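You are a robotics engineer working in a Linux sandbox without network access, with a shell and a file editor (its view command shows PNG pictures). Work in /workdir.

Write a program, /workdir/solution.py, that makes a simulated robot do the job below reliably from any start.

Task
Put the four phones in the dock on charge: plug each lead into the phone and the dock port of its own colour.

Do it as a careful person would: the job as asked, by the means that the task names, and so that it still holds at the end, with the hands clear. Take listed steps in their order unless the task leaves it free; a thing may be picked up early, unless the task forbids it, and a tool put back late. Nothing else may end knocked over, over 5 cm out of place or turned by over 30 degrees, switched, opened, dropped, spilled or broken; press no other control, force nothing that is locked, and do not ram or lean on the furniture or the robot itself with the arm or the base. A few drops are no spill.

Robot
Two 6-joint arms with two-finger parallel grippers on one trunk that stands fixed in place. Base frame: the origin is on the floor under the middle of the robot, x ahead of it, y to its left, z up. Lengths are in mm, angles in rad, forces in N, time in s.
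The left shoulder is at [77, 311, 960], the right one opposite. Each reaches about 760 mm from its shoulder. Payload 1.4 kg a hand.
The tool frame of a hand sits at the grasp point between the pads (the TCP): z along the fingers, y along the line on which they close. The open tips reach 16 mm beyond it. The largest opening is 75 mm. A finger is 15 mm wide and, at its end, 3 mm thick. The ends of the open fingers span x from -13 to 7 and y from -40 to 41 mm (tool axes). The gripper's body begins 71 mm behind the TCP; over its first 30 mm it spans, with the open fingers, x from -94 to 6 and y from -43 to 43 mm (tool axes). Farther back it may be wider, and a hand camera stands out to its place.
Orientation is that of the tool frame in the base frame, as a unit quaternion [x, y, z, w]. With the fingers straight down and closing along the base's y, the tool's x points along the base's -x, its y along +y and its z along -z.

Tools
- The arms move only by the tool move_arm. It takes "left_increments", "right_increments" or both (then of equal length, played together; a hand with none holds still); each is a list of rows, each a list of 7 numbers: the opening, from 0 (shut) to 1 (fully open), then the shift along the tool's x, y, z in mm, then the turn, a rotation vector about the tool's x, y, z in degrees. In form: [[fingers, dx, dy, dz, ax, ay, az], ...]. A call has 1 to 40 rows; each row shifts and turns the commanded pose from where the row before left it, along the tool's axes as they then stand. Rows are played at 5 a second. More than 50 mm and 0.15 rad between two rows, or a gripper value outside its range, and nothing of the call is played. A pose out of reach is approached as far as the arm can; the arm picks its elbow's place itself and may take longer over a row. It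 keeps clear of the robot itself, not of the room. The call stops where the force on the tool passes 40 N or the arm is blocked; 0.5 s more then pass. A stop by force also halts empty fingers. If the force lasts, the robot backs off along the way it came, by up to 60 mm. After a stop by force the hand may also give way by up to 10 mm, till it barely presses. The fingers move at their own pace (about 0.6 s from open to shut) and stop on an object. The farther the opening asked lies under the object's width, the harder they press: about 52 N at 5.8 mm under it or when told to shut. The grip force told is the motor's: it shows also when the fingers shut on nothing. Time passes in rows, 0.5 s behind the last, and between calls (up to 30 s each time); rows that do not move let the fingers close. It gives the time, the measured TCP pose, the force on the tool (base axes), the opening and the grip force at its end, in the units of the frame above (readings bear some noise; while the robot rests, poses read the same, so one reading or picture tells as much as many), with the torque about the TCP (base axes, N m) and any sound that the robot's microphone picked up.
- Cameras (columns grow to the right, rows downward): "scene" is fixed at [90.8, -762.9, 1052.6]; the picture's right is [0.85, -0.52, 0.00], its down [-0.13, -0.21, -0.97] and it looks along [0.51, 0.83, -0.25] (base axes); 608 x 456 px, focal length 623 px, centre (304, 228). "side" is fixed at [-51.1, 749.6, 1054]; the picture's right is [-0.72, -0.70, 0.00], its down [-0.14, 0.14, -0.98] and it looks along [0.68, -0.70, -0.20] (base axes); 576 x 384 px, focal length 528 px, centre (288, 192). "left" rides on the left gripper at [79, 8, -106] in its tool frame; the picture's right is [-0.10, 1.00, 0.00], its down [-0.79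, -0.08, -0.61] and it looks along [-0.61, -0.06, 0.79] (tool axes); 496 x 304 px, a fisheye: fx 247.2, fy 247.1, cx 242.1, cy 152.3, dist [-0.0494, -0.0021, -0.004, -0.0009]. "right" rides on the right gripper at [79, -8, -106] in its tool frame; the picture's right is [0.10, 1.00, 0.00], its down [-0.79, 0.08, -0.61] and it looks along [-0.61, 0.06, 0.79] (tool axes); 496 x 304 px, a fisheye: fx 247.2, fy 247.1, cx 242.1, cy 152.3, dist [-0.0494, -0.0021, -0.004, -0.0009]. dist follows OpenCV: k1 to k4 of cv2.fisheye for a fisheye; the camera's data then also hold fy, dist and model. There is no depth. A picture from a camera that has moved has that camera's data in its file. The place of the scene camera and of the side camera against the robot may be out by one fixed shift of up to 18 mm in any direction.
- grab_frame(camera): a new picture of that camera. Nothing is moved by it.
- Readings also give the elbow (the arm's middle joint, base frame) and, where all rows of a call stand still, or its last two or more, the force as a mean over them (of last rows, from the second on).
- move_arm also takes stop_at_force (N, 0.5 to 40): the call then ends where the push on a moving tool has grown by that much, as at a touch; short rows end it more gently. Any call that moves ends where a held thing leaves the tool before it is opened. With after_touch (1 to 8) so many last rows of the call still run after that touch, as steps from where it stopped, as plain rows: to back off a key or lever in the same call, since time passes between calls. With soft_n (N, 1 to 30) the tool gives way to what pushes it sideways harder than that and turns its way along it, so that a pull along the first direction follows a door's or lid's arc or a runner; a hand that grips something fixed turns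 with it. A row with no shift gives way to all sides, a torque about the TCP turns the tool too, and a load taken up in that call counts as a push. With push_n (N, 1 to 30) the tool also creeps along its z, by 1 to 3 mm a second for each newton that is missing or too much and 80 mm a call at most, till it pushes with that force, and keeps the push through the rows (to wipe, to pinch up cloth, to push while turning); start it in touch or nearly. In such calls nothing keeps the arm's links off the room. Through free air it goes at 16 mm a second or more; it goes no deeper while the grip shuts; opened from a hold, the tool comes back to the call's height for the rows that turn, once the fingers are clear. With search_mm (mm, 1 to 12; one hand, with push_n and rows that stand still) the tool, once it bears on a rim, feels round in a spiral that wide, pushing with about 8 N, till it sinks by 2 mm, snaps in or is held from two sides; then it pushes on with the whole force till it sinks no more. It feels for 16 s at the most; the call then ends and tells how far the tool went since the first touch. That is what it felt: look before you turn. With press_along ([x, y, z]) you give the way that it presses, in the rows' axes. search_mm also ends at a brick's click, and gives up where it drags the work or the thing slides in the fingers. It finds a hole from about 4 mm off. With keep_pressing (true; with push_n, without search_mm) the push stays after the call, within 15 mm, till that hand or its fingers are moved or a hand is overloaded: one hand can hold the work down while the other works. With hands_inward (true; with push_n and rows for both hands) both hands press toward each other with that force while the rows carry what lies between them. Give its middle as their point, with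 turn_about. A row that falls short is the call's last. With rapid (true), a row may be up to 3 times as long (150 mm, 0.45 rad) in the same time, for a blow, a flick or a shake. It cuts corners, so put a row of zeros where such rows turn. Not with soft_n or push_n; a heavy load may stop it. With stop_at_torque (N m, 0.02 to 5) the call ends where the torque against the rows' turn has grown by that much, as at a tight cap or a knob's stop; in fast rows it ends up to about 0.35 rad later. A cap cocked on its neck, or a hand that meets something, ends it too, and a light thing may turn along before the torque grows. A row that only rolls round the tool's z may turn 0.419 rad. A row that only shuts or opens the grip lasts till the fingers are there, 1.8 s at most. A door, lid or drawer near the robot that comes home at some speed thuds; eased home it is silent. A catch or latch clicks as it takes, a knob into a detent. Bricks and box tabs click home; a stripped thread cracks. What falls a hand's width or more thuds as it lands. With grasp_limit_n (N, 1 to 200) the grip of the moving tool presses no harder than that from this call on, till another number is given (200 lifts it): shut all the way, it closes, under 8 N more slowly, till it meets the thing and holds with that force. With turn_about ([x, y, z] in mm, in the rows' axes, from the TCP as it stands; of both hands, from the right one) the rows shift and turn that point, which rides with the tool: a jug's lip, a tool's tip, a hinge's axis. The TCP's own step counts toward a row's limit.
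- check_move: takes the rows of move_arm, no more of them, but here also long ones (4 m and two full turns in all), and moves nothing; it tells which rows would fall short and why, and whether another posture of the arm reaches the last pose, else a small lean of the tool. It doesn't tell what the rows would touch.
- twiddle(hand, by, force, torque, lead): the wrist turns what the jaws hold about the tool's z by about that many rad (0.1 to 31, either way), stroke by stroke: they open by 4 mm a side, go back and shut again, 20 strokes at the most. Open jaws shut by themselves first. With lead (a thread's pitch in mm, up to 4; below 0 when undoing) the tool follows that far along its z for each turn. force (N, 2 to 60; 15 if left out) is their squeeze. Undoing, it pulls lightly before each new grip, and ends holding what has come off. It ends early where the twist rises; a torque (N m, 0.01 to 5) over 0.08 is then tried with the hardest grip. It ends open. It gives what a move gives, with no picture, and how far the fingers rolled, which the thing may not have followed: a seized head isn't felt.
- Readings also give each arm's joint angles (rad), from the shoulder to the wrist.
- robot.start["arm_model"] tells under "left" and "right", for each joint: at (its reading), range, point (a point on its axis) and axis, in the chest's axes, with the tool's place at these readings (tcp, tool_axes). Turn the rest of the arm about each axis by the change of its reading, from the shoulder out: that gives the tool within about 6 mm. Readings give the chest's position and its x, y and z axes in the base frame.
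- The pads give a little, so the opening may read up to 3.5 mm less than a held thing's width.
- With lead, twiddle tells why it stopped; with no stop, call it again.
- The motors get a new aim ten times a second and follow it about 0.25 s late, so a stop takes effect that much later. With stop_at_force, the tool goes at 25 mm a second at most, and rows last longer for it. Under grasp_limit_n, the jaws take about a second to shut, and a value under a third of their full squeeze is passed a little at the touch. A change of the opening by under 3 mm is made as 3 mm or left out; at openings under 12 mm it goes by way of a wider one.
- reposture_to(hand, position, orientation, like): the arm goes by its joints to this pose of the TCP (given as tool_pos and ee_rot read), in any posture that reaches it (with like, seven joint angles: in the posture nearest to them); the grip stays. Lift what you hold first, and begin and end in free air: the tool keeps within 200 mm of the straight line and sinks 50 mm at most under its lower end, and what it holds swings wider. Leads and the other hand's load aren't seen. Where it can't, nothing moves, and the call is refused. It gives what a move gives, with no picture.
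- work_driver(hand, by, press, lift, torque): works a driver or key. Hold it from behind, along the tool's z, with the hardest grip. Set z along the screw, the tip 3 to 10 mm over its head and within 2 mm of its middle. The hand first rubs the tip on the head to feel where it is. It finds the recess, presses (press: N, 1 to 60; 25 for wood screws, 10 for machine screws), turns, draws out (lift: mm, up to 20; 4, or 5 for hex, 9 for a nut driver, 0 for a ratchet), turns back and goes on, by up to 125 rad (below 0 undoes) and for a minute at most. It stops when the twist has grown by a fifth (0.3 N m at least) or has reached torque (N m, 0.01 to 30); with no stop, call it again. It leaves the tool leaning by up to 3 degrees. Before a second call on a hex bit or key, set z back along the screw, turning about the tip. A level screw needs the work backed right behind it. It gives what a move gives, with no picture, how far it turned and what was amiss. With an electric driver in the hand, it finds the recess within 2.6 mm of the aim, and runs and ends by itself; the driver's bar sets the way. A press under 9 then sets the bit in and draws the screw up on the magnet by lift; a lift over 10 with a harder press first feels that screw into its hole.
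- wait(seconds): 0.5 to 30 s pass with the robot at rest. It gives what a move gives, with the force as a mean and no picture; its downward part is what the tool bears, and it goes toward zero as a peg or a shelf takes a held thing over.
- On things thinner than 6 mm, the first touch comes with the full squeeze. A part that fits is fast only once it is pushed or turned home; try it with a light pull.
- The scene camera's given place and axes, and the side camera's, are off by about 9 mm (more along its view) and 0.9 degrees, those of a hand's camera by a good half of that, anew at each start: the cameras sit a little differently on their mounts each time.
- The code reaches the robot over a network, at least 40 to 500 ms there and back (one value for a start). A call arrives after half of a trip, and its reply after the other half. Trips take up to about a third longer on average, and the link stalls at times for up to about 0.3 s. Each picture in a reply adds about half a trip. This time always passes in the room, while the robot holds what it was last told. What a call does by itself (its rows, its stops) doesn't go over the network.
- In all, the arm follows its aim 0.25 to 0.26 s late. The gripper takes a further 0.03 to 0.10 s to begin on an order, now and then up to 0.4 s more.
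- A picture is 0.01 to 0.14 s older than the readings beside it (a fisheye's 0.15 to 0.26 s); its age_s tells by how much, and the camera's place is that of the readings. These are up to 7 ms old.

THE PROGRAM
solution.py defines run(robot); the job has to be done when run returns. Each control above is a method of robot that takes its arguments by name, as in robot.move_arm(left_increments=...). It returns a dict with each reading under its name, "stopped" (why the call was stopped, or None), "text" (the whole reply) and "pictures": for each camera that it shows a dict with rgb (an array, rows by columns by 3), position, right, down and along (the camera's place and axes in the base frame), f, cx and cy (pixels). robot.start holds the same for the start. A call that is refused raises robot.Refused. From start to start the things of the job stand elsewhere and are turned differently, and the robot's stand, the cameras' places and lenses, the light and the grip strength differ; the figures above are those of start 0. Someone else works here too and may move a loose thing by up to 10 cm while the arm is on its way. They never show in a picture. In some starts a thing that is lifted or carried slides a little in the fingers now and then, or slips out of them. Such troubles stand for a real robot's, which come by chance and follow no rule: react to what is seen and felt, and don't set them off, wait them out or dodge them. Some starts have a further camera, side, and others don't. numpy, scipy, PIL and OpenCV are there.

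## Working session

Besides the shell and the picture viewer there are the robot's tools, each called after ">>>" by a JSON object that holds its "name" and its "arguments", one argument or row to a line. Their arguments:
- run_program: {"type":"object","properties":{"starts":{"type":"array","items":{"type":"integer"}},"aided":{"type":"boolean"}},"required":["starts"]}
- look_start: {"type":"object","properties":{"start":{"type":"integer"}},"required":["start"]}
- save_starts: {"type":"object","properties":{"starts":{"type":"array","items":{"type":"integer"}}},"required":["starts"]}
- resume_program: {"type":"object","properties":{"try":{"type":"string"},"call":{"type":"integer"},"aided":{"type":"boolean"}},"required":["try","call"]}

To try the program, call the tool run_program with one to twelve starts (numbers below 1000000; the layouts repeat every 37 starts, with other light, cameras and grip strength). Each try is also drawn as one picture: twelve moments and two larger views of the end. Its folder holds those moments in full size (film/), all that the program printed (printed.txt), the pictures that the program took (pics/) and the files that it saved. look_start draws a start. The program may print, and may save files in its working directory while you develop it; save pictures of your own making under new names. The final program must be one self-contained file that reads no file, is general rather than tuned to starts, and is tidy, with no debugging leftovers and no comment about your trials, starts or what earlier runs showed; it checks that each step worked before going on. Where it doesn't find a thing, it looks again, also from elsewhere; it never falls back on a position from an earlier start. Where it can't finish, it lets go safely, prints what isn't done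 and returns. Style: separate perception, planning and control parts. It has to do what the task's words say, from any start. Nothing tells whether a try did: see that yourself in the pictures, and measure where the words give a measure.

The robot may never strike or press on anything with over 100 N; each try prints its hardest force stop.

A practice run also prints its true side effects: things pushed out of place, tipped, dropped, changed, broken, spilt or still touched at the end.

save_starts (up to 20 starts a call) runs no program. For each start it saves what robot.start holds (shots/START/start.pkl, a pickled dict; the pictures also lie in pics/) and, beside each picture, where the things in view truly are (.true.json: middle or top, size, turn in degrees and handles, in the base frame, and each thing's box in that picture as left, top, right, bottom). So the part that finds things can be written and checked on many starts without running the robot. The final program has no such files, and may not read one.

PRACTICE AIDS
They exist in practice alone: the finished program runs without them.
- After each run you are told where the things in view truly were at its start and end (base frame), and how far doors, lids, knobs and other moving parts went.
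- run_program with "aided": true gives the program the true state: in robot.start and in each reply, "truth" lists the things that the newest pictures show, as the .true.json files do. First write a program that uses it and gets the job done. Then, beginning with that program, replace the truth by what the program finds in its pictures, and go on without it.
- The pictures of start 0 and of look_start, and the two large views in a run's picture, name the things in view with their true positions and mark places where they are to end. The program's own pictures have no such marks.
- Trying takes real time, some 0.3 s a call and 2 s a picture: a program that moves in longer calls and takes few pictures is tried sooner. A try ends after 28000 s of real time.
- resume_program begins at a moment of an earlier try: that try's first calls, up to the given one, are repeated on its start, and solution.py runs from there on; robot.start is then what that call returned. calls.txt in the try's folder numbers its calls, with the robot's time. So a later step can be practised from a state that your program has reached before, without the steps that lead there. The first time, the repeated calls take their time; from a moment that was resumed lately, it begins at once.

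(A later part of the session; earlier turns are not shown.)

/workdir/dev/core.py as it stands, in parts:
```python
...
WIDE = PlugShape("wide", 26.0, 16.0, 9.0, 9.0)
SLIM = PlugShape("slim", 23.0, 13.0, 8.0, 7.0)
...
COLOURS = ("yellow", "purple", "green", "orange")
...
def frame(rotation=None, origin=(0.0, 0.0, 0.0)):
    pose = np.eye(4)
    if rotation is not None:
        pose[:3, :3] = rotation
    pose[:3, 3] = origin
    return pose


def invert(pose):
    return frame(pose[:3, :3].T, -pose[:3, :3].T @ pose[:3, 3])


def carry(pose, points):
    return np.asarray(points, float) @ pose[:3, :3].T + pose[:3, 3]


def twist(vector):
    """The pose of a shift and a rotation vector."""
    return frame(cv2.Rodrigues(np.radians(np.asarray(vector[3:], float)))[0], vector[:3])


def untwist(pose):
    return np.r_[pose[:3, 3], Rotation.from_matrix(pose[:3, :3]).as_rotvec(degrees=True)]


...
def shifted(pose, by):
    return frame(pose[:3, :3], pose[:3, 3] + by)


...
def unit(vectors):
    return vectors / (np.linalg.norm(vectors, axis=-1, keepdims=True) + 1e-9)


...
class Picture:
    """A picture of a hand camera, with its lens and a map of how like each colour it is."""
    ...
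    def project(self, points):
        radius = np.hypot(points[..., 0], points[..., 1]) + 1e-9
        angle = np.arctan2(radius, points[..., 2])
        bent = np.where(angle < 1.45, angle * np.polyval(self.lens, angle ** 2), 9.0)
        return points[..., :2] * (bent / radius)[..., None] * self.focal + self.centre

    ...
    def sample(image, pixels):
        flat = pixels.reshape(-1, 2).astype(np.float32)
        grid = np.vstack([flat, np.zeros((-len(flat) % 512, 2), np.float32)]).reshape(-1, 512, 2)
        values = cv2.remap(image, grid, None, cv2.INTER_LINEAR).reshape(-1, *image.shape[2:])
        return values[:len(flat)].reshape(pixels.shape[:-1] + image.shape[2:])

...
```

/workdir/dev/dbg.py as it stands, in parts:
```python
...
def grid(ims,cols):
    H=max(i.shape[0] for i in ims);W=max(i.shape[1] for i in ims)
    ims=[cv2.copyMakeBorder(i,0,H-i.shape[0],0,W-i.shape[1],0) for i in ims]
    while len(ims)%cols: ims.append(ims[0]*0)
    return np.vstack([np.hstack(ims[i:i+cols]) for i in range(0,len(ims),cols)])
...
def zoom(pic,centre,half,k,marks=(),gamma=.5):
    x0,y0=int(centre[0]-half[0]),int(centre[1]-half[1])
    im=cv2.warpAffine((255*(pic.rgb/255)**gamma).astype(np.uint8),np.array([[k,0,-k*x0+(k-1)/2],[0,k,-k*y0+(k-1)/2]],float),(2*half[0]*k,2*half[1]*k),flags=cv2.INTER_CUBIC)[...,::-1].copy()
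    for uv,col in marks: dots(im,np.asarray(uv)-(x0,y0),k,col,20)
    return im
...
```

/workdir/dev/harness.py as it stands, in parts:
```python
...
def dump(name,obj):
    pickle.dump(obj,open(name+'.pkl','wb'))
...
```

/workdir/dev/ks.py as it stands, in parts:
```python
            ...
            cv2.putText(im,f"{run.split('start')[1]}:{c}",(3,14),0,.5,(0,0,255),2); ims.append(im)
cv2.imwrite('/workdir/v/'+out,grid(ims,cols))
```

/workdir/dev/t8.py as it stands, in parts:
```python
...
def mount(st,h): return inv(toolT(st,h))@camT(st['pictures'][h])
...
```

```bash
cd /workdir/dev && cat > hev.py <<'E'
from dbg import *
import os
S=pickle.load(open('hset.pkl','rb'))
def load():
    if os.path.exists('hset_pics.pkl'): 
        C=pickle.load(open('hset_pics.pkl','rb'))
    else: C={}
    for o in S:
        if o['f'] not in C:
            d=pickle.load(open(o['f'],'rb')); C[o['f']]=dict(data=d['data'],mount=d['mount'],hand=d['hand'],width=d['width'])
    pickle.dump(C,open('hset_pics.pkl','wb'))
    return C
C=load(); PICS={}
def pic(o):
    if o['f'] not in PICS: PICS[o['f']]=Picture(C[o['f']]['data'])
    return PICS[o['f']]
def evaluate(fn,show=25,bad=4):
    R=[]
    for i,o in enumerate(S):
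        shape=WIDE if o['shape']=='wide' else SLIM
        r=fn(pic(o),C[o['f']]['mount'],shape,o['paint'],o['held'])
        if r is None: R.append((i,o['pitch'],np.nan,np.nan,np.nan)); continue
        rel=invert(o['held'])@r; mid=carry(rel,(shape.tip-(45 if shape is WIDE else 40)/2,0,0))
        R.append((i,o['pitch'],untwist(rel)[4],o['centre'][2],mid[2]))
    R=np.array(R); e=R[:,2]-R[:,1]
    print('none',np.isnan(e).sum(),'|e|>3',(np.abs(e)>3).sum(),'>5',(np.abs(e)>5).sum(),'>8',(np.abs(e)>8).sum())
    for lo,hi in((-30,-3),(-3,3),(3,7),(7,12),(12,30)):
        k=(R[:,1]>=lo)&(R[:,1]<hi)&~np.isnan(e); dz=(R[k,4]-R[k,3])
        print((lo,hi),k.sum(),'pitch err med %.1f mad %.1f'%(np.median(e[k]),np.median(np.abs(e[k]-np.median(e[k])))),'>4:',(np.abs(e[k])>4).sum(),' dz med %.1f mad %.1f >2: %d'%(np.median(dz),np.median(np.abs(dz-np.median(dz))),(np.abs(dz-np.median(dz))>2).sum()))
    n=0
    for r in R:
        if not abs(r[2]-r[1])<=bad and n<show: o=S[int(r[0])]; print(int(r[0]),o['f'][8:],o['shape'],COLOURS[o['paint']],o['first'],r[1:].round(1)); n+=1
    return R
if __name__=='__main__': evaluate(find_held_plug,60)
E
time python3 hev.py
```

```text
bash: 22849 Killed                     python3 hev.py

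real	9m38.981s
user	0m17.742s
sys	3m5.934s
```

```bash
cd /workdir/dev && free -m; rm -f hset_pics.pkl; python3 - <<'E'
s=open('hev.py').read()
s=s.replace("C[o['f']]=dict(data=d['data'],","dd={k:v for k,v in d['data'].items()}; dd['rgb']=dd['rgb'][85:200,185:305].copy(); dd['cx']-=185; dd['cy']-=85; C[o['f']]=dict(data=dd,")
open('hev.py','w').write(s)
E
time timeout 500 python3 hev.py
```

```text
               total        used        free      shared  buff/cache   available
Mem:            3984         256        3819          13          64        3728
Swap:              0           0           0
none 3 |e|>3 106 >5 88 >8 73
(-30, -3) 14 pitch err med 4.5 mad 1.0 >4: 8  dz med 0.9 mad 0.7 >2: 2
(-3, 3) 633 pitch err med 0.2 mad 0.5 >4: 1  dz med 0.1 mad 0.3 >2: 4
(3, 7) 27 pitch err med -3.1 mad 2.2 >4: 17  dz med -0.8 mad 1.1 >2: 9
(7, 12) 40 pitch err med 10.2 mad 7.8 >4: 30  dz med -2.6 mad 1.4 >2: 14
(12, 30) 40 pitch err med 8.5 mad 1.9 >4: 40  dz med -2.3 mad 0.6 >2: 5
10 053_start65/296_left.pkl slim yellow True [23.5  0.   4.9  0.5]
13 053_start65/485_left.pkl wide yellow False [19.9  nan  nan  nan]
15 053_start65/566_left.pkl wide yellow False [22.2  nan  nan  nan]
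197 066_start78/301_left.pkl wide purple True [6.5 0.6 1.6 0. ]
235 067_start78/552_right.pkl slim orange True [-4.4  0.  -0.2 -0.7]
266 068_start114/446_right.pkl slim green True [6.3 1.3 2.9 1. ]
278 068_start115/651_right.pkl slim orange True [-5.9  0.  -0.5 -0.5]
335 070_start120/488_right.pkl slim green True [11.2 -3.3  2.7 -6.1]
336 070_start120/506_right.pkl slim green False [11.1  0.   3.  -5.9]
337 070_start120/522_right.pkl slim green False [11.2  0.   2.1 -6. ]
338 070_start120/535_right.pkl slim green False [11.3 -1.3  2.8 -6.5]
339 070_start120/554_right.pkl slim green False [11.2  0.   2.3 -6.4]
373 070_start126/2321_left.pkl wide yellow True [ 6.  23.   1.2 -3.5]
418 070_start132/446_right.pkl wide green True [-23.6  -8.    3.7   5.2]
419 070_start132/472_right.pkl wide green False [-22.7  -7.    4.    5.3]
420 070_start132/499_right.pkl wide green False [-20.7  -0.6   3.7   5.4]
421 070_start132/531_right.pkl wide green False [-22.3  -7.    3.6   5.1]
422 070_start132/557_right.pkl wide green False [-22.7  -6.    3.4   5.2]
438 073_start150/318_left.pkl wide yellow True [14.   0.   3.9 -2.9]
439 073_start150/340_left.pkl wide yellow False [13.8  0.   3.3 -2.9]
440 073_start150/370_left.pkl wide yellow False [13.8  2.3  4.1 -2.5]
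450 073_start151/829_right.pkl slim orange True [5.7 0.  1.8 0.3]
451 073_start151/1100_right.pkl wide orange True [ 1.3 29.   0.8 -2.2]
452 073_start151/1170_right.pkl slim orange True [4.4 0.  0.8 0.3]
456 073_start152/169_left.pkl wide purple True [-1.4  nan  nan  nan]
465 073_start152/797_right.pkl wide green True [9.4 0.  1.6 0.2]
466 073_start152/817_right.pkl wide green False [9.3 0.  1.5 0. ]
467 073_start152/846_right.pkl wide green False [9.4 0.  2.3 0.1]
498 073_start159/357_right.pkl slim green True [ 4.4  0.  -0.1  0.1]
536 073_start168/155_left.pkl wide purple True [5.1 0.  4.3 0.6]
609 076_start140/618_right.pkl wide green True [ 8.2 25.   1.6 -2.3]
610 076_start140/681_right.pkl wide green True [13.1 26.5  2.8 -0.3]
611 076_start140/848_right.pkl wide green True [16.  22.5  3.9  1.3]
615 076_start140/1318_right.pkl wide green True [12.7 22.5  3.7 -0.1]
616 076_start140/1396_right.pkl wide green True [12.6  6.   9.6  1.8]
617 076_start140/1525_right.pkl wide green True [16.6 27.   3.1  0.3]
657 076_start145/434_right.pkl slim green True [-4.7  0.   2.  -0.3]
675 078_start177/856_right.pkl wide green True [ 4.7  0.6 -0.3  0.1]
677 078_start177/1040_right.pkl wide orange True [ 3.5 24.5  0.4 -3.3]
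678 078_start177/1108_right.pkl wide orange True [ 8.7 24.5  1.2 -1.5]
679 078_start177/1208_right.pkl wide orange True [10.5 25.   1.7 -1.3]
680 078_start177/1317_right.pkl wide orange True [12.9 24.5  2.2 -0.2]
681 078_start177/1429_right.pkl wide orange True [14.7 24.5  2.2  0.5]
682 078_start177/1555_right.pkl wide orange True [15.8 24.5  2.2  0.8]
683 078_start177/1618_right.pkl wide orange True [16.2 24.5  3.   1.3]
684 078_start177/1684_right.pkl wide orange True [15.9 24.5  2.9  0.7]
685 078_start177/1794_right.pkl wide orange True [17.3 24.5  3.   1.6]
686 078_start177/1917_right.pkl wide orange True [17.9  0.   3.1 -0.1]
687 078_start177/2054_right.pkl wide orange True [17.2 24.   3.2  1.6]
688 078_start177/2176_right.pkl wide orange True [17.3  0.   3.  -0. ]
689 078_start177/2269_right.pkl wide orange True [17.4 24.5  2.8  1. ]
690 078_start177/2333_right.pkl wide orange True [17.4 24.   2.5  1.6]
691 078_start177/2441_right.pkl wide orange True [17.6 24.   3.3  1.8]
692 078_start177/2551_right.pkl wide orange True [17.5 24.   2.5  2. ]
693 078_start177/2654_right.pkl wide orange True [11.2 26.   2.  -0.4]
694 078_start183/146_left.pkl slim purple True [ 5.9  0.   0.8 -0.2]
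700 078_start183/828_right.pkl wide orange True [ 8.2 25.5  1.2 -2.1]
701 078_start183/891_right.pkl wide orange True [ 9.3 24.5  1.2 -1.4]
709 078_start184/666_right.pkl wide green True [ 7.1 26.   1.2 -2.9]
710 078_start184/719_right.pkl wide green True [12.3 26.5  2.4 -0.8]
real	0m7.427s
user	0m6.912s
sys	0m0.434s
```

```bash
cd /workdir/dev && cat > hsh.py <<'E'
from hev import *
def sheet(ids,fn,out='a.png',cols=8):
    ims=[]
    for i in ids:
        o=S[i]; shape=WIDE if o['shape']=='wide' else SLIM; p=pic(o); m=C[o['f']]['mount']
        r=fn(p,m,shape,o['paint'],o['held']); top=shape.height/2-.3
        cs=np.array([[.3-shape.length,0,-top],[.3-shape.length,0,top],[-1.4,0,top]])
        marks=[(p.project(carry(invert(m)@o['held'],cs-(0,shape.width*.7,0))),(255,255,255))]
        if r is not None: marks.append((p.project(carry(invert(m)@r,cs+(0,shape.width*.7,0))),(0,255,0)))
        c=p.project(carry(invert(m)@o['held'],cs[1]))
        im=zoom(p,c+(0,4),(20,27),5,marks,.7)
        cv2.putText(im,'%d t%.0f e%s'%(i,o['pitch'],'-' if r is None else '%.0f'%untwist(invert(o['held'])@r)[4]),(3,14),0,.5,(0,0,255),2); ims.append(im)
    cv2.imwrite('/workdir/v/'+out,grid(ims,cols))
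if __name__=='__main__': sheet([int(a) for a in sys.argv[1:]],find_held_plug)
E
python3 hsh.py 10 13 197 235 266 278 335 373 418 438 450 451 456 465 498 536 609 610 611 616 657 675 677 679 682 686 694 709 100 200 300 400
```

```text
(no output)
```

View /workdir/v/a.png

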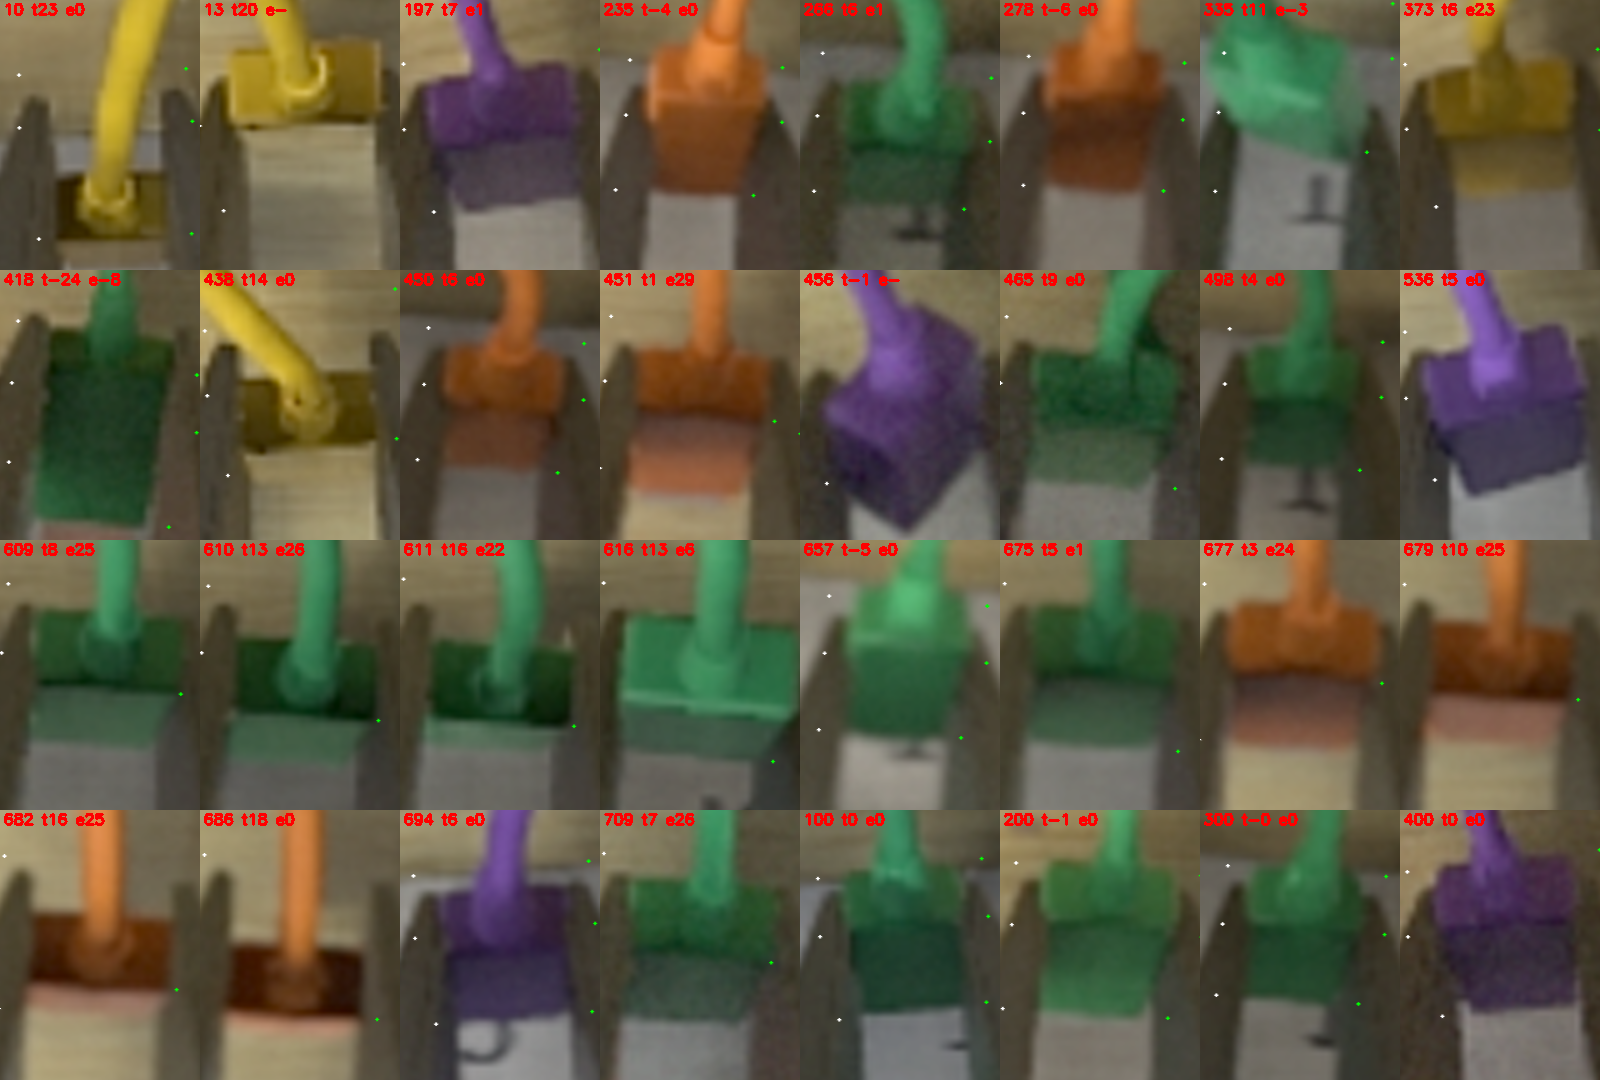

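```bash
cd /workdir/dev && cat > hn.py <<'E'
from hsh import *
from scipy.ndimage import maximum_filter1d
def make(c0=.15,c1=.15,c2=.15,wb=.5,pk=.3,ps=3,os_=1.5,wide=60,wo=12,sig=4,dead=(2,2),fx=-1.4,same=.8,tw=.3,win=21,rx=.3,rt=.3):
  def find(picture, mount, shape, paint, held):
    eye = carry(invert(held), mount[:3, 3])
    pivot = frame(origin=(13 - shape.length, 0, 0))
    across = unit(np.cross(Y_AXIS, eye - pivot[:3, 3]))
    offsets = np.arange(-12, 12.01, 0.1)
    top = shape.height / 2 - rt
    corners = np.array([[rx - shape.length, 0, -top], [rx - shape.length, 0, top], [fx, 0, top]])
    colour=np.dstack([picture.hue, wb*np.log(picture.brightness + 5)])
    def step_in(corner, shares):
        line = corner + np.outer(shares, shape.width * Y_AXIS)
        pixels = picture.project(carry(invert(mount) @ held, line + offsets[:, None, None] * across))
        return 10 * gaussian_filter1d(picture.sample(colour, pixels).mean(axis=1), sig, axis=0, order=1)
    def peaks(s,c): 
        s=np.maximum(s,0); return s/(maximum_filter1d(s,win)+c)
    flanks, middle = np.array([-0.38, -0.32, -0.26, 0.26, 0.32, 0.38]), np.linspace(-0.33, 0.33, 9)
    t=np.r_[unit(HUES[paint]),0]
    b,r,f=step_in(corners[0],flanks),step_in(corners[1],flanks),step_in(corners[2],middle)
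    steps=(peaks(b@t,c0),peaks(np.linalg.norm(r,axis=1),c1),peaks(tw*np.linalg.norm(f,axis=1)-(1-tw)*f@t,c2))
    best = (0, None, None)
    for pitch in np.arange(-30, 30.1, 0.5):
        tipped = pivot @ twist([0, 0, 0, 0, pitch, 0]) @ invert(pivot)
        now=carry(tipped, corners)
        bottom, rear, front = (np.interp(offsets + moved, offsets, step) for moved, step in zip((now - corners) @ across, steps))
        gap=np.cross(unit(now[1]-eye),now[2]-eye)[1]
        distinct=np.clip(abs(gap)/2,0,1)
        likely = pk * np.exp(-(pitch / ps) ** 2 - (offsets / os_) ** 2) - (pitch / wide) ** 2 - (offsets/wo)**2
        score = (bottom + rear*(distinct+(1-distinct)*(1-same)) + front + likely) * (front > 0.2)
        if score.max() > best[0]:
            best = score.max(), pitch, offsets[score.argmax()] + (now[2] - corners[2]) @ across
    if best[1] is None: return None
    tipped = pivot @ twist([0, 0, 0, 0, best[1] * np.clip((abs(best[1]) - dead[0])/dead[1], 0, 1), 0]) @ invert(pivot)
    return held @ shifted(tipped, (best[2] - (carry(tipped, corners[2]) - corners[2]) @ across) * across)
  return find
if __name__=='__main__':
    for k in sys.argv[1:]:
        print('==',k); evaluate(eval('make(%s)'%k),0)
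E
python3 hn.py "" "pk=0,dead=(-1,1)" "tw=.6" "tw=1" "c2=.07" "c1=.07,c2=.07,tw=.5" "wb=1" "wb=1,tw=.5"
```

```text
== 
none 0 |e|>3 87 >5 52 >8 35
(-30, -3) 14 pitch err med 3.5 mad 1.4 >4: 3  dz med -0.4 mad 0.5 >2: 1
(-3, 3) 634 pitch err med 0.3 mad 0.5 >4: 21  dz med 0.3 mad 0.4 >2: 4
(3, 7) 27 pitch err med 2.0 mad 0.8 >4: 2  dz med 0.2 mad 0.6 >2: 3
(7, 12) 40 pitch err med 0.6 mad 1.0 >4: 6  dz med -0.2 mad 0.6 >2: 10
(12, 30) 42 pitch err med 1.1 mad 10.0 >4: 35  dz med -2.0 mad 1.0 >2: 12
== pk=0,dead=(-1,1)
none 0 |e|>3 258 >5 75 >8 35
(-30, -3) 14 pitch err med 0.6 mad 3.2 >4: 2  dz med -0.4 mad 0.5 >2: 1
(-3, 3) 634 pitch err med 2.3 mad 0.9 >4: 88  dz med 0.4 mad 0.4 >2: 4
(3, 7) 27 pitch err med 2.0 mad 0.8 >4: 1  dz med 0.2 mad 0.6 >2: 3
(7, 12) 40 pitch err med 0.6 mad 1.0 >4: 6  dz med -0.2 mad 0.6 >2: 10
(12, 30) 42 pitch err med 3.0 mad 8.9 >4: 35  dz med -1.9 mad 0.8 >2: 10
== tw=.6
none 0 |e|>3 77 >5 45 >8 28
(-30, -3) 14 pitch err med 3.5 mad 1.6 >4: 3  dz med -0.4 mad 0.5 >2: 1
(-3, 3) 634 pitch err med 0.3 mad 0.5 >4: 20  dz med 0.3 mad 0.4 >2: 4
(3, 7) 27 pitch err med 2.0 mad 0.7 >4: 2  dz med 0.3 mad 0.5 >2: 3
(7, 12) 40 pitch err med 0.3 mad 0.7 >4: 2  dz med -0.0 mad 0.5 >2: 6
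(12, 30) 42 pitch err med -0.3 mad 9.5 >4: 32  dz med -1.8 mad 1.2 >2: 13
== tw=1
none 0 |e|>3 69 >5 38 >8 21
(-30, -3) 14 pitch err med 3.5 mad 1.6 >4: 4  dz med -0.4 mad 0.5 >2: 1
(-3, 3) 634 pitch err med 0.3 mad 0.5 >4: 20  dz med 0.3 mad 0.4 >2: 4
(3, 7) 27 pitch err med 2.0 mad 0.7 >4: 2  dz med 0.3 mad 0.5 >2: 3
(7, 12) 40 pitch err med 0.2 mad 0.7 >4: 2  dz med 0.0 mad 0.5 >2: 6
(12, 30) 42 pitch err med -0.8 mad 7.5 >4: 25  dz med -1.2 mad 1.2 >2: 13
== c2=.07
none 0 |e|>3 84 >5 49 >8 30
(-30, -3) 14 pitch err med 3.5 mad 1.6 >4: 3  dz med -0.4 mad 0.5 >2: 1
(-3, 3) 634 pitch err med 0.3 mad 0.5 >4: 25  dz med 0.3 mad 0.4 >2: 4
(3, 7) 27 pitch err med 2.0 mad 0.8 >4: 2  dz med 0.2 mad 0.6 >2: 3
(7, 12) 40 pitch err med 0.3 mad 0.8 >4: 2  dz med -0.0 mad 0.5 >2: 6
(12, 30) 42 pitch err med 0.3 mad 9.9 >4: 34  dz med -1.9 mad 1.2 >2: 12
== c1=.07,c2=.07,tw=.5
none 0 |e|>3 84 >5 47 >8 23
(-30, -3) 14 pitch err med 3.5 mad 1.6 >4: 3  dz med -0.4 mad 0.5 >2: 1
(-3, 3) 634 pitch err med 0.4 mad 0.5 >4: 28  dz med 0.3 mad 0.4 >2: 4
(3, 7) 27 pitch err med 2.0 mad 0.8 >4: 2  dz med 0.2 mad 0.6 >2: 3
(7, 12) 40 pitch err med 0.3 mad 0.8 >4: 4  dz med -0.0 mad 0.5 >2: 6
(12, 30) 42 pitch err med -6.4 mad 5.4 >4: 28  dz med -2.3 mad 2.1 >2: 27
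== wb=1
none 0 |e|>3 64 >5 45 >8 34
(-30, -3) 14 pitch err med 3.0 mad 1.8 >4: 3  dz med -0.4 mad 0.5 >2: 0
(-3, 3) 634 pitch err med 0.3 mad 0.5 >4: 7  dz med 0.3 mad 0.3 >2: 4
(3, 7) 27 pitch err med 1.5 mad 0.7 >4: 2  dz med 0.3 mad 0.4 >2: 3
(7, 12) 40 pitch err med 0.5 mad 0.8 >4: 4  dz med -0.1 mad 0.6 >2: 10
(12, 30) 42 pitch err med 8.6 mad 4.5 >4: 35  dz med -1.7 mad 0.6 >2: 8
== wb=1,tw=.5
none 0 |e|>3 61 >5 40 >8 30
(-30, -3) 14 pitch err med 3.3 mad 1.6 >4: 3  dz med -0.4 mad 0.5 >2: 0
(-3, 3) 634 pitch err med 0.3 mad 0.5 >4: 6  dz med 0.3 mad 0.4 >2: 4
(3, 7) 27 pitch err med 1.2 mad 0.6 >4: 1  dz med 0.3 mad 0.4 >2: 3
(7, 12) 40 pitch err med 0.4 mad 0.6 >4: 2  dz med 0.0 mad 0.6 >2: 7
(12, 30) 42 pitch err med 6.0 mad 6.1 >4: 33  dz med -1.5 mad 0.8 >2: 9
```

```bash
cd /workdir/dev && python3 hn.py "wb=1,tw=1,pk=0,dead=(-1,1)" "wb=1,tw=1,pk=0,dead=(-1,1),fx=-2.4" "wb=1,tw=1,pk=0,dead=(-1,1),fx=-2.4,rt=.1,rx=.1" "wb=1,tw=1,pk=0,dead=(-1,1),fx=-2,sig=3"  "wb=1,tw=1,pk=0,dead=(-1,1),fx=-2,sig=3,win=13" "wb=1,tw=.7,pk=0,dead=(-1,1),fx=-2,sig=3,win=13,c0=.25,c1=.25,c2=.25"
```

```text
== wb=1,tw=1,pk=0,dead=(-1,1)
none 0 |e|>3 110 >5 36 >8 22
(-30, -3) 14 pitch err med 0.3 mad 2.3 >4: 1  dz med -0.4 mad 0.5 >2: 1
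(-3, 3) 634 pitch err med 1.3 mad 0.9 >4: 32  dz med 0.4 mad 0.4 >2: 2
(3, 7) 27 pitch err med 1.4 mad 0.8 >4: 0  dz med 0.4 mad 0.4 >2: 3
(7, 12) 40 pitch err med 0.4 mad 0.6 >4: 1  dz med 0.1 mad 0.5 >2: 6
(12, 30) 42 pitch err med -0.3 mad 6.8 >4: 23  dz med -0.7 mad 0.7 >2: 8
== wb=1,tw=1,pk=0,dead=(-1,1),fx=-2.4
none 0 |e|>3 67 >5 35 >8 25
(-30, -3) 14 pitch err med -0.9 mad 2.2 >4: 6  dz med -0.1 mad 0.5 >2: 1
(-3, 3) 634 pitch err med 0.2 mad 0.9 >4: 13  dz med 0.6 mad 0.4 >2: 3
(3, 7) 27 pitch err med 0.5 mad 0.8 >4: 0  dz med 0.5 mad 0.4 >2: 3
(7, 12) 40 pitch err med -0.2 mad 0.6 >4: 3  dz med 0.1 mad 0.5 >2: 6
(12, 30) 42 pitch err med -0.8 mad 7.3 >4: 23  dz med -0.7 mad 0.8 >2: 10
== wb=1,tw=1,pk=0,dead=(-1,1),fx=-2.4,rt=.1,rx=.1
none 0 |e|>3 122 >5 54 >8 40
(-30, -3) 14 pitch err med -0.4 mad 3.0 >4: 5  dz med -0.1 mad 0.5 >2: 1
(-3, 3) 634 pitch err med 1.0 mad 0.9 >4: 36  dz med 0.6 mad 0.4 >2: 3
(3, 7) 27 pitch err med 1.3 mad 1.0 >4: 2  dz med 0.4 mad 0.5 >2: 3
(7, 12) 40 pitch err med 0.2 mad 0.6 >4: 5  dz med -0.1 mad 0.5 >2: 10
(12, 30) 42 pitch err med -0.8 mad 10.3 >4: 33  dz med -1.9 mad 1.7 >2: 19
== wb=1,tw=1,pk=0,dead=(-1,1),fx=-2,sig=3
none 0 |e|>3 88 >5 34 >8 25
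(-30, -3) 14 pitch err med -0.4 mad 2.4 >4: 5  dz med -0.2 mad 0.5 >2: 1
(-3, 3) 634 pitch err med 0.7 mad 0.9 >4: 19  dz med 0.5 mad 0.4 >2: 3
(3, 7) 27 pitch err med 1.0 mad 0.8 >4: 0  dz med 0.4 mad 0.4 >2: 3
(7, 12) 40 pitch err med 0.1 mad 0.5 >4: 2  dz med 0.2 mad 0.4 >2: 5
(12, 30) 42 pitch err med -0.7 mad 7.7 >4: 25  dz med -1.2 mad 1.1 >2: 13
== wb=1,tw=1,pk=0,dead=(-1,1),fx=-2,sig=3,win=13
none 0 |e|>3 90 >5 36 >8 28
(-30, -3) 14 pitch err med -0.4 mad 2.0 >4: 3  dz med -0.2 mad 0.5 >2: 1
(-3, 3) 634 pitch err med 0.7 mad 0.9 >4: 22  dz med 0.5 mad 0.4 >2: 2
(3, 7) 27 pitch err med 1.0 mad 0.8 >4: 0  dz med 0.4 mad 0.4 >2: 3
(7, 12) 40 pitch err med 0.0 mad 0.6 >4: 3  dz med 0.1 mad 0.5 >2: 6
(12, 30) 42 pitch err med -0.3 mad 8.9 >4: 26  dz med -1.0 mad 1.0 >2: 11
== wb=1,tw=.7,pk=0,dead=(-1,1),fx=-2,sig=3,win=13,c0=.25,c1=.25,c2=.25
none 0 |e|>3 105 >5 47 >8 36
(-30, -3) 14 pitch err med -0.4 mad 2.0 >4: 3  dz med -0.3 mad 0.5 >2: 1
(-3, 3) 634 pitch err med 0.9 mad 0.8 >4: 25  dz med 0.5 mad 0.4 >2: 3
(3, 7) 27 pitch err med 1.1 mad 0.9 >4: 0  dz med 0.4 mad 0.5 >2: 4
(7, 12) 40 pitch err med 0.2 mad 0.7 >4: 5  dz med -0.1 mad 0.6 >2: 9
(12, 30) 42 pitch err med 8.8 mad 4.3 >4: 35  dz med -1.7 mad 0.7 >2: 9
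```

```bash
cd /workdir/dev && cat > hopt.py <<'E'
from hn import *
import random
sub=[i for i,o in enumerate(S) if (abs(o['pitch'])>=3 and not 335<=i<=339) or i%4==0]
def cost(k):
    fn=make(**k); c=0
    for i in sub:
        o=S[i]; shape=WIDE if o['shape']=='wide' else SLIM
        r=fn(pic(o),C[o['f']]['mount'],shape,o['paint'],o['held'])
        if r is None: c+=40; continue
        rel=invert(o['held'])@r; mid=carry(rel,(shape.tip-(45 if shape is WIDE else 40)/2,0,0))
        e=min(untwist(rel)[4],17)-min(o['pitch'],17)
        w=3 if abs(o['pitch'])<3 else .5 if o['pitch']>14 else 1
        c+=w*(min(e*e,49)+3*min((mid[2]-o['centre'][2])**2,9))
    return c/len(sub)
k=dict(c0=.15,c1=.15,c2=.15,wb=1,pk=.15,ps=3,os_=1.5,wide=60,wo=12,sig=4,dead=(2,2),fx=-2,same=.8,tw=1,win=21,rx=.3,rt=.3)
opts=dict(rt=[.5,.7],rx=[.6,1],fx=[-1.4,-1,-2.6],pk=[0,.3],wide=[40,90],wo=[8,20],same=[.5,1],c0=[.07,.3],c1=[.07,.3],c2=[.07,.3],tw=[.7],wb=[.7,1.5],dead=[(1,2),(1.5,1.5),(3,2)])
best=cost(k); print(best,flush=True)
for rnd in range(2):
  for n,vs in opts.items():
    for v in vs:
        if k[n]==v: continue
        c=cost({**k,n:v})
        if c<best-.02: best=c; k[n]=v; print(n,v,round(c,2),flush=True)
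print(k); evaluate(make(**k),50)
E
time timeout 570 python3 hopt.py
```

```text
8.995696949568753
rx 0.6 8.82
fx -1.4 8.35
fx -1 7.93
pk 0.3 7.81
wide 90 7.73
wo 20 7.42
same 1 7.37
dead (3, 2) 7.27
rt 0.5 6.97
same 0.5 6.92
c2 0.07 6.72
dead (1, 2) 6.45
{'c0': 0.15, 'c1': 0.15, 'c2': 0.07, 'wb': 1, 'pk': 0.3, 'ps': 3, 'os_': 1.5, 'wide': 90, 'wo': 20, 'sig': 4, 'dead': (1, 2), 'fx': -1, 'same': 0.5, 'tw': 1, 'win': 21, 'rx': 0.6, 'rt': 0.5}
none 0 |e|>3 35 >5 18 >8 10
(-30, -3) 14 pitch err med 0.6 mad 2.6 >4: 2  dz med -0.6 mad 0.4 >2: 0
(-3, 3) 634 pitch err med 0.3 mad 0.5 >4: 4  dz med 0.3 mad 0.3 >2: 3
(3, 7) 27 pitch err med 0.7 mad 0.8 >4: 0  dz med 0.3 mad 0.4 >2: 4
(7, 12) 40 pitch err med -0.0 mad 0.6 >4: 4  dz med 0.1 mad 0.6 >2: 5
(12, 30) 42 pitch err med 0.1 mad 1.0 >4: 16  dz med -0.2 mad 0.6 >2: 8
10 053_start65/296_left.pkl slim yellow True [23.5 16.   4.9  2.7]
13 053_start65/485_left.pkl wide yellow False [19.9 26.  -1.6 -4.6]
15 053_start65/566_left.pkl wide yellow False [22.2 26.5 -2.7 -4.9]
270 068_start115/160_left.pkl wide purple True [2.8 7.  1.6 4.4]
335 070_start120/488_right.pkl slim green True [11.2 -7.   2.7 -6.6]
336 070_start120/506_right.pkl slim green False [11.1  6.5  3.  -4.8]
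337 070_start120/522_right.pkl slim green False [11.2  6.5  2.1 -5. ]
338 070_start120/535_right.pkl slim green False [11.3  6.5  2.8 -5.1]
419 070_start132/472_right.pkl wide green False [-22.7 -27.    4.    3.2]
422 070_start132/557_right.pkl wide green False [-22.7 -28.    3.4   2.9]
438 073_start150/318_left.pkl wide yellow True [14.  29.   3.9  0.5]
439 073_start150/340_left.pkl wide yellow False [13.8  5.   3.3 -1.9]
440 073_start150/370_left.pkl wide yellow False [13.8 29.   4.1  0.6]
456 073_start152/169_left.pkl wide purple True [ -1.4 -19.    3.5   2.6]
528 073_start167/208_left.pkl slim yellow True [-0.5  4.  -0.7  0.2]
616 076_start140/1396_right.pkl wide green True [12.6 19.   9.6 -0.6]
659 076_start145/624_right.pkl slim orange True [-0.6  3.5 -0.3  1.3]
682 078_start177/1555_right.pkl wide orange True [15.8 25.   2.2  1.2]
685 078_start177/1794_right.pkl wide orange True [17.3 25.5  3.   2. ]
686 078_start177/1917_right.pkl wide orange True [17.9  6.   3.1  1. ]
687 078_start177/2054_right.pkl wide orange True [17.2 25.   3.2  2. ]
688 078_start177/2176_right.pkl wide orange True [17.3 25.   3.   4.5]
690 078_start177/2333_right.pkl wide orange True [17.4 25.   2.5  1.9]
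691 078_start177/2441_right.pkl wide orange True [17.6 25.   3.3  2.2]
692 078_start177/2551_right.pkl wide orange True [17.5 30.   2.5  1.2]
747 078_start190/1583_left.pkl slim yellow True [13.6 24.   2.6  4.7]
real	2m18.061s
user	2m17.924s
sys	0m0.292s
```

```bash
cd /workdir/dev && cat > hcmp.py <<'E'
from hn import *
for extra in (dict(),dict(dead=(3,2)),dict(dead=(2,2)),dict(dead=(2,2),fx=-1.4)):
    k={'c0': 0.15, 'c1': 0.15, 'c2': 0.07, 'wb': 1, 'pk': 0.3, 'ps': 3, 'os_': 1.5, 'wide': 90, 'wo': 20, 'sig': 4, 'dead': (1, 2), 'fx': -1, 'same': 0.5, 'tw': 1, 'win': 21, 'rx': 0.6, 'rt': 0.5,**extra}
    fn=make(**k); D=[]
    for i,o in enumerate(S):
        if abs(o['pitch'])>=2.5: continue
        shape=WIDE if o['shape']=='wide' else SLIM
        a,b=(f(pic(o),C[o['f']]['mount'],shape,o['paint'],o['held']) for f in (find_held_plug,fn))
        if a is None or b is None: continue
        D.append((i,*(carry(invert(o['held'])@r,(shape.tip,0,0))[2] for r in (a,b)),untwist(invert(o['held'])@b)[4],o['centre'][2]))
    D=np.array(D); d=D[:,2]-D[:,1]
    print(extra,len(D),'tip z new-old pct',np.percentile(d,[1,5,25,50,75,95,99]),'nonzero pitch',(np.abs(D[:,3])>.5).sum())
    print([(int(r[0]),*r[1:].round(1).tolist()) for r in D[np.abs(d-np.median(d))>1]])
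E
python3 hcmp.py
```

```text
{} 625 tip z new-old pct [-0.43 -0.08  0.07  0.14  0.23  0.35  0.44] nonzero pitch 32
[(451, -13.1, 1.5, 1.9, 0.8)]
{'dead': (3, 2)} 625 tip z new-old pct [-0.13 -0.03  0.09  0.16  0.23  0.34  0.44] nonzero pitch 7
[(451, -13.1, 2.0, 0.0, 0.8)]
{'dead': (2, 2)} 625 tip z new-old pct [-0.26 -0.04  0.08  0.14  0.23  0.34  0.44] nonzero pitch 22
[(451, -13.1, 1.8, 0.6, 0.8)]
{'dead': (2, 2), 'fx': -1.4} 625 tip z new-old pct [-0.    0.09  0.18  0.26  0.34  0.44  0.6 ] nonzero pitch 17
[(86, 0.4, 3.4, -10.5, 1.0), (204, 0.2, 2.5, -8.0, 1.1), (451, -13.1, 2.1, 0.0, 0.8)]
```

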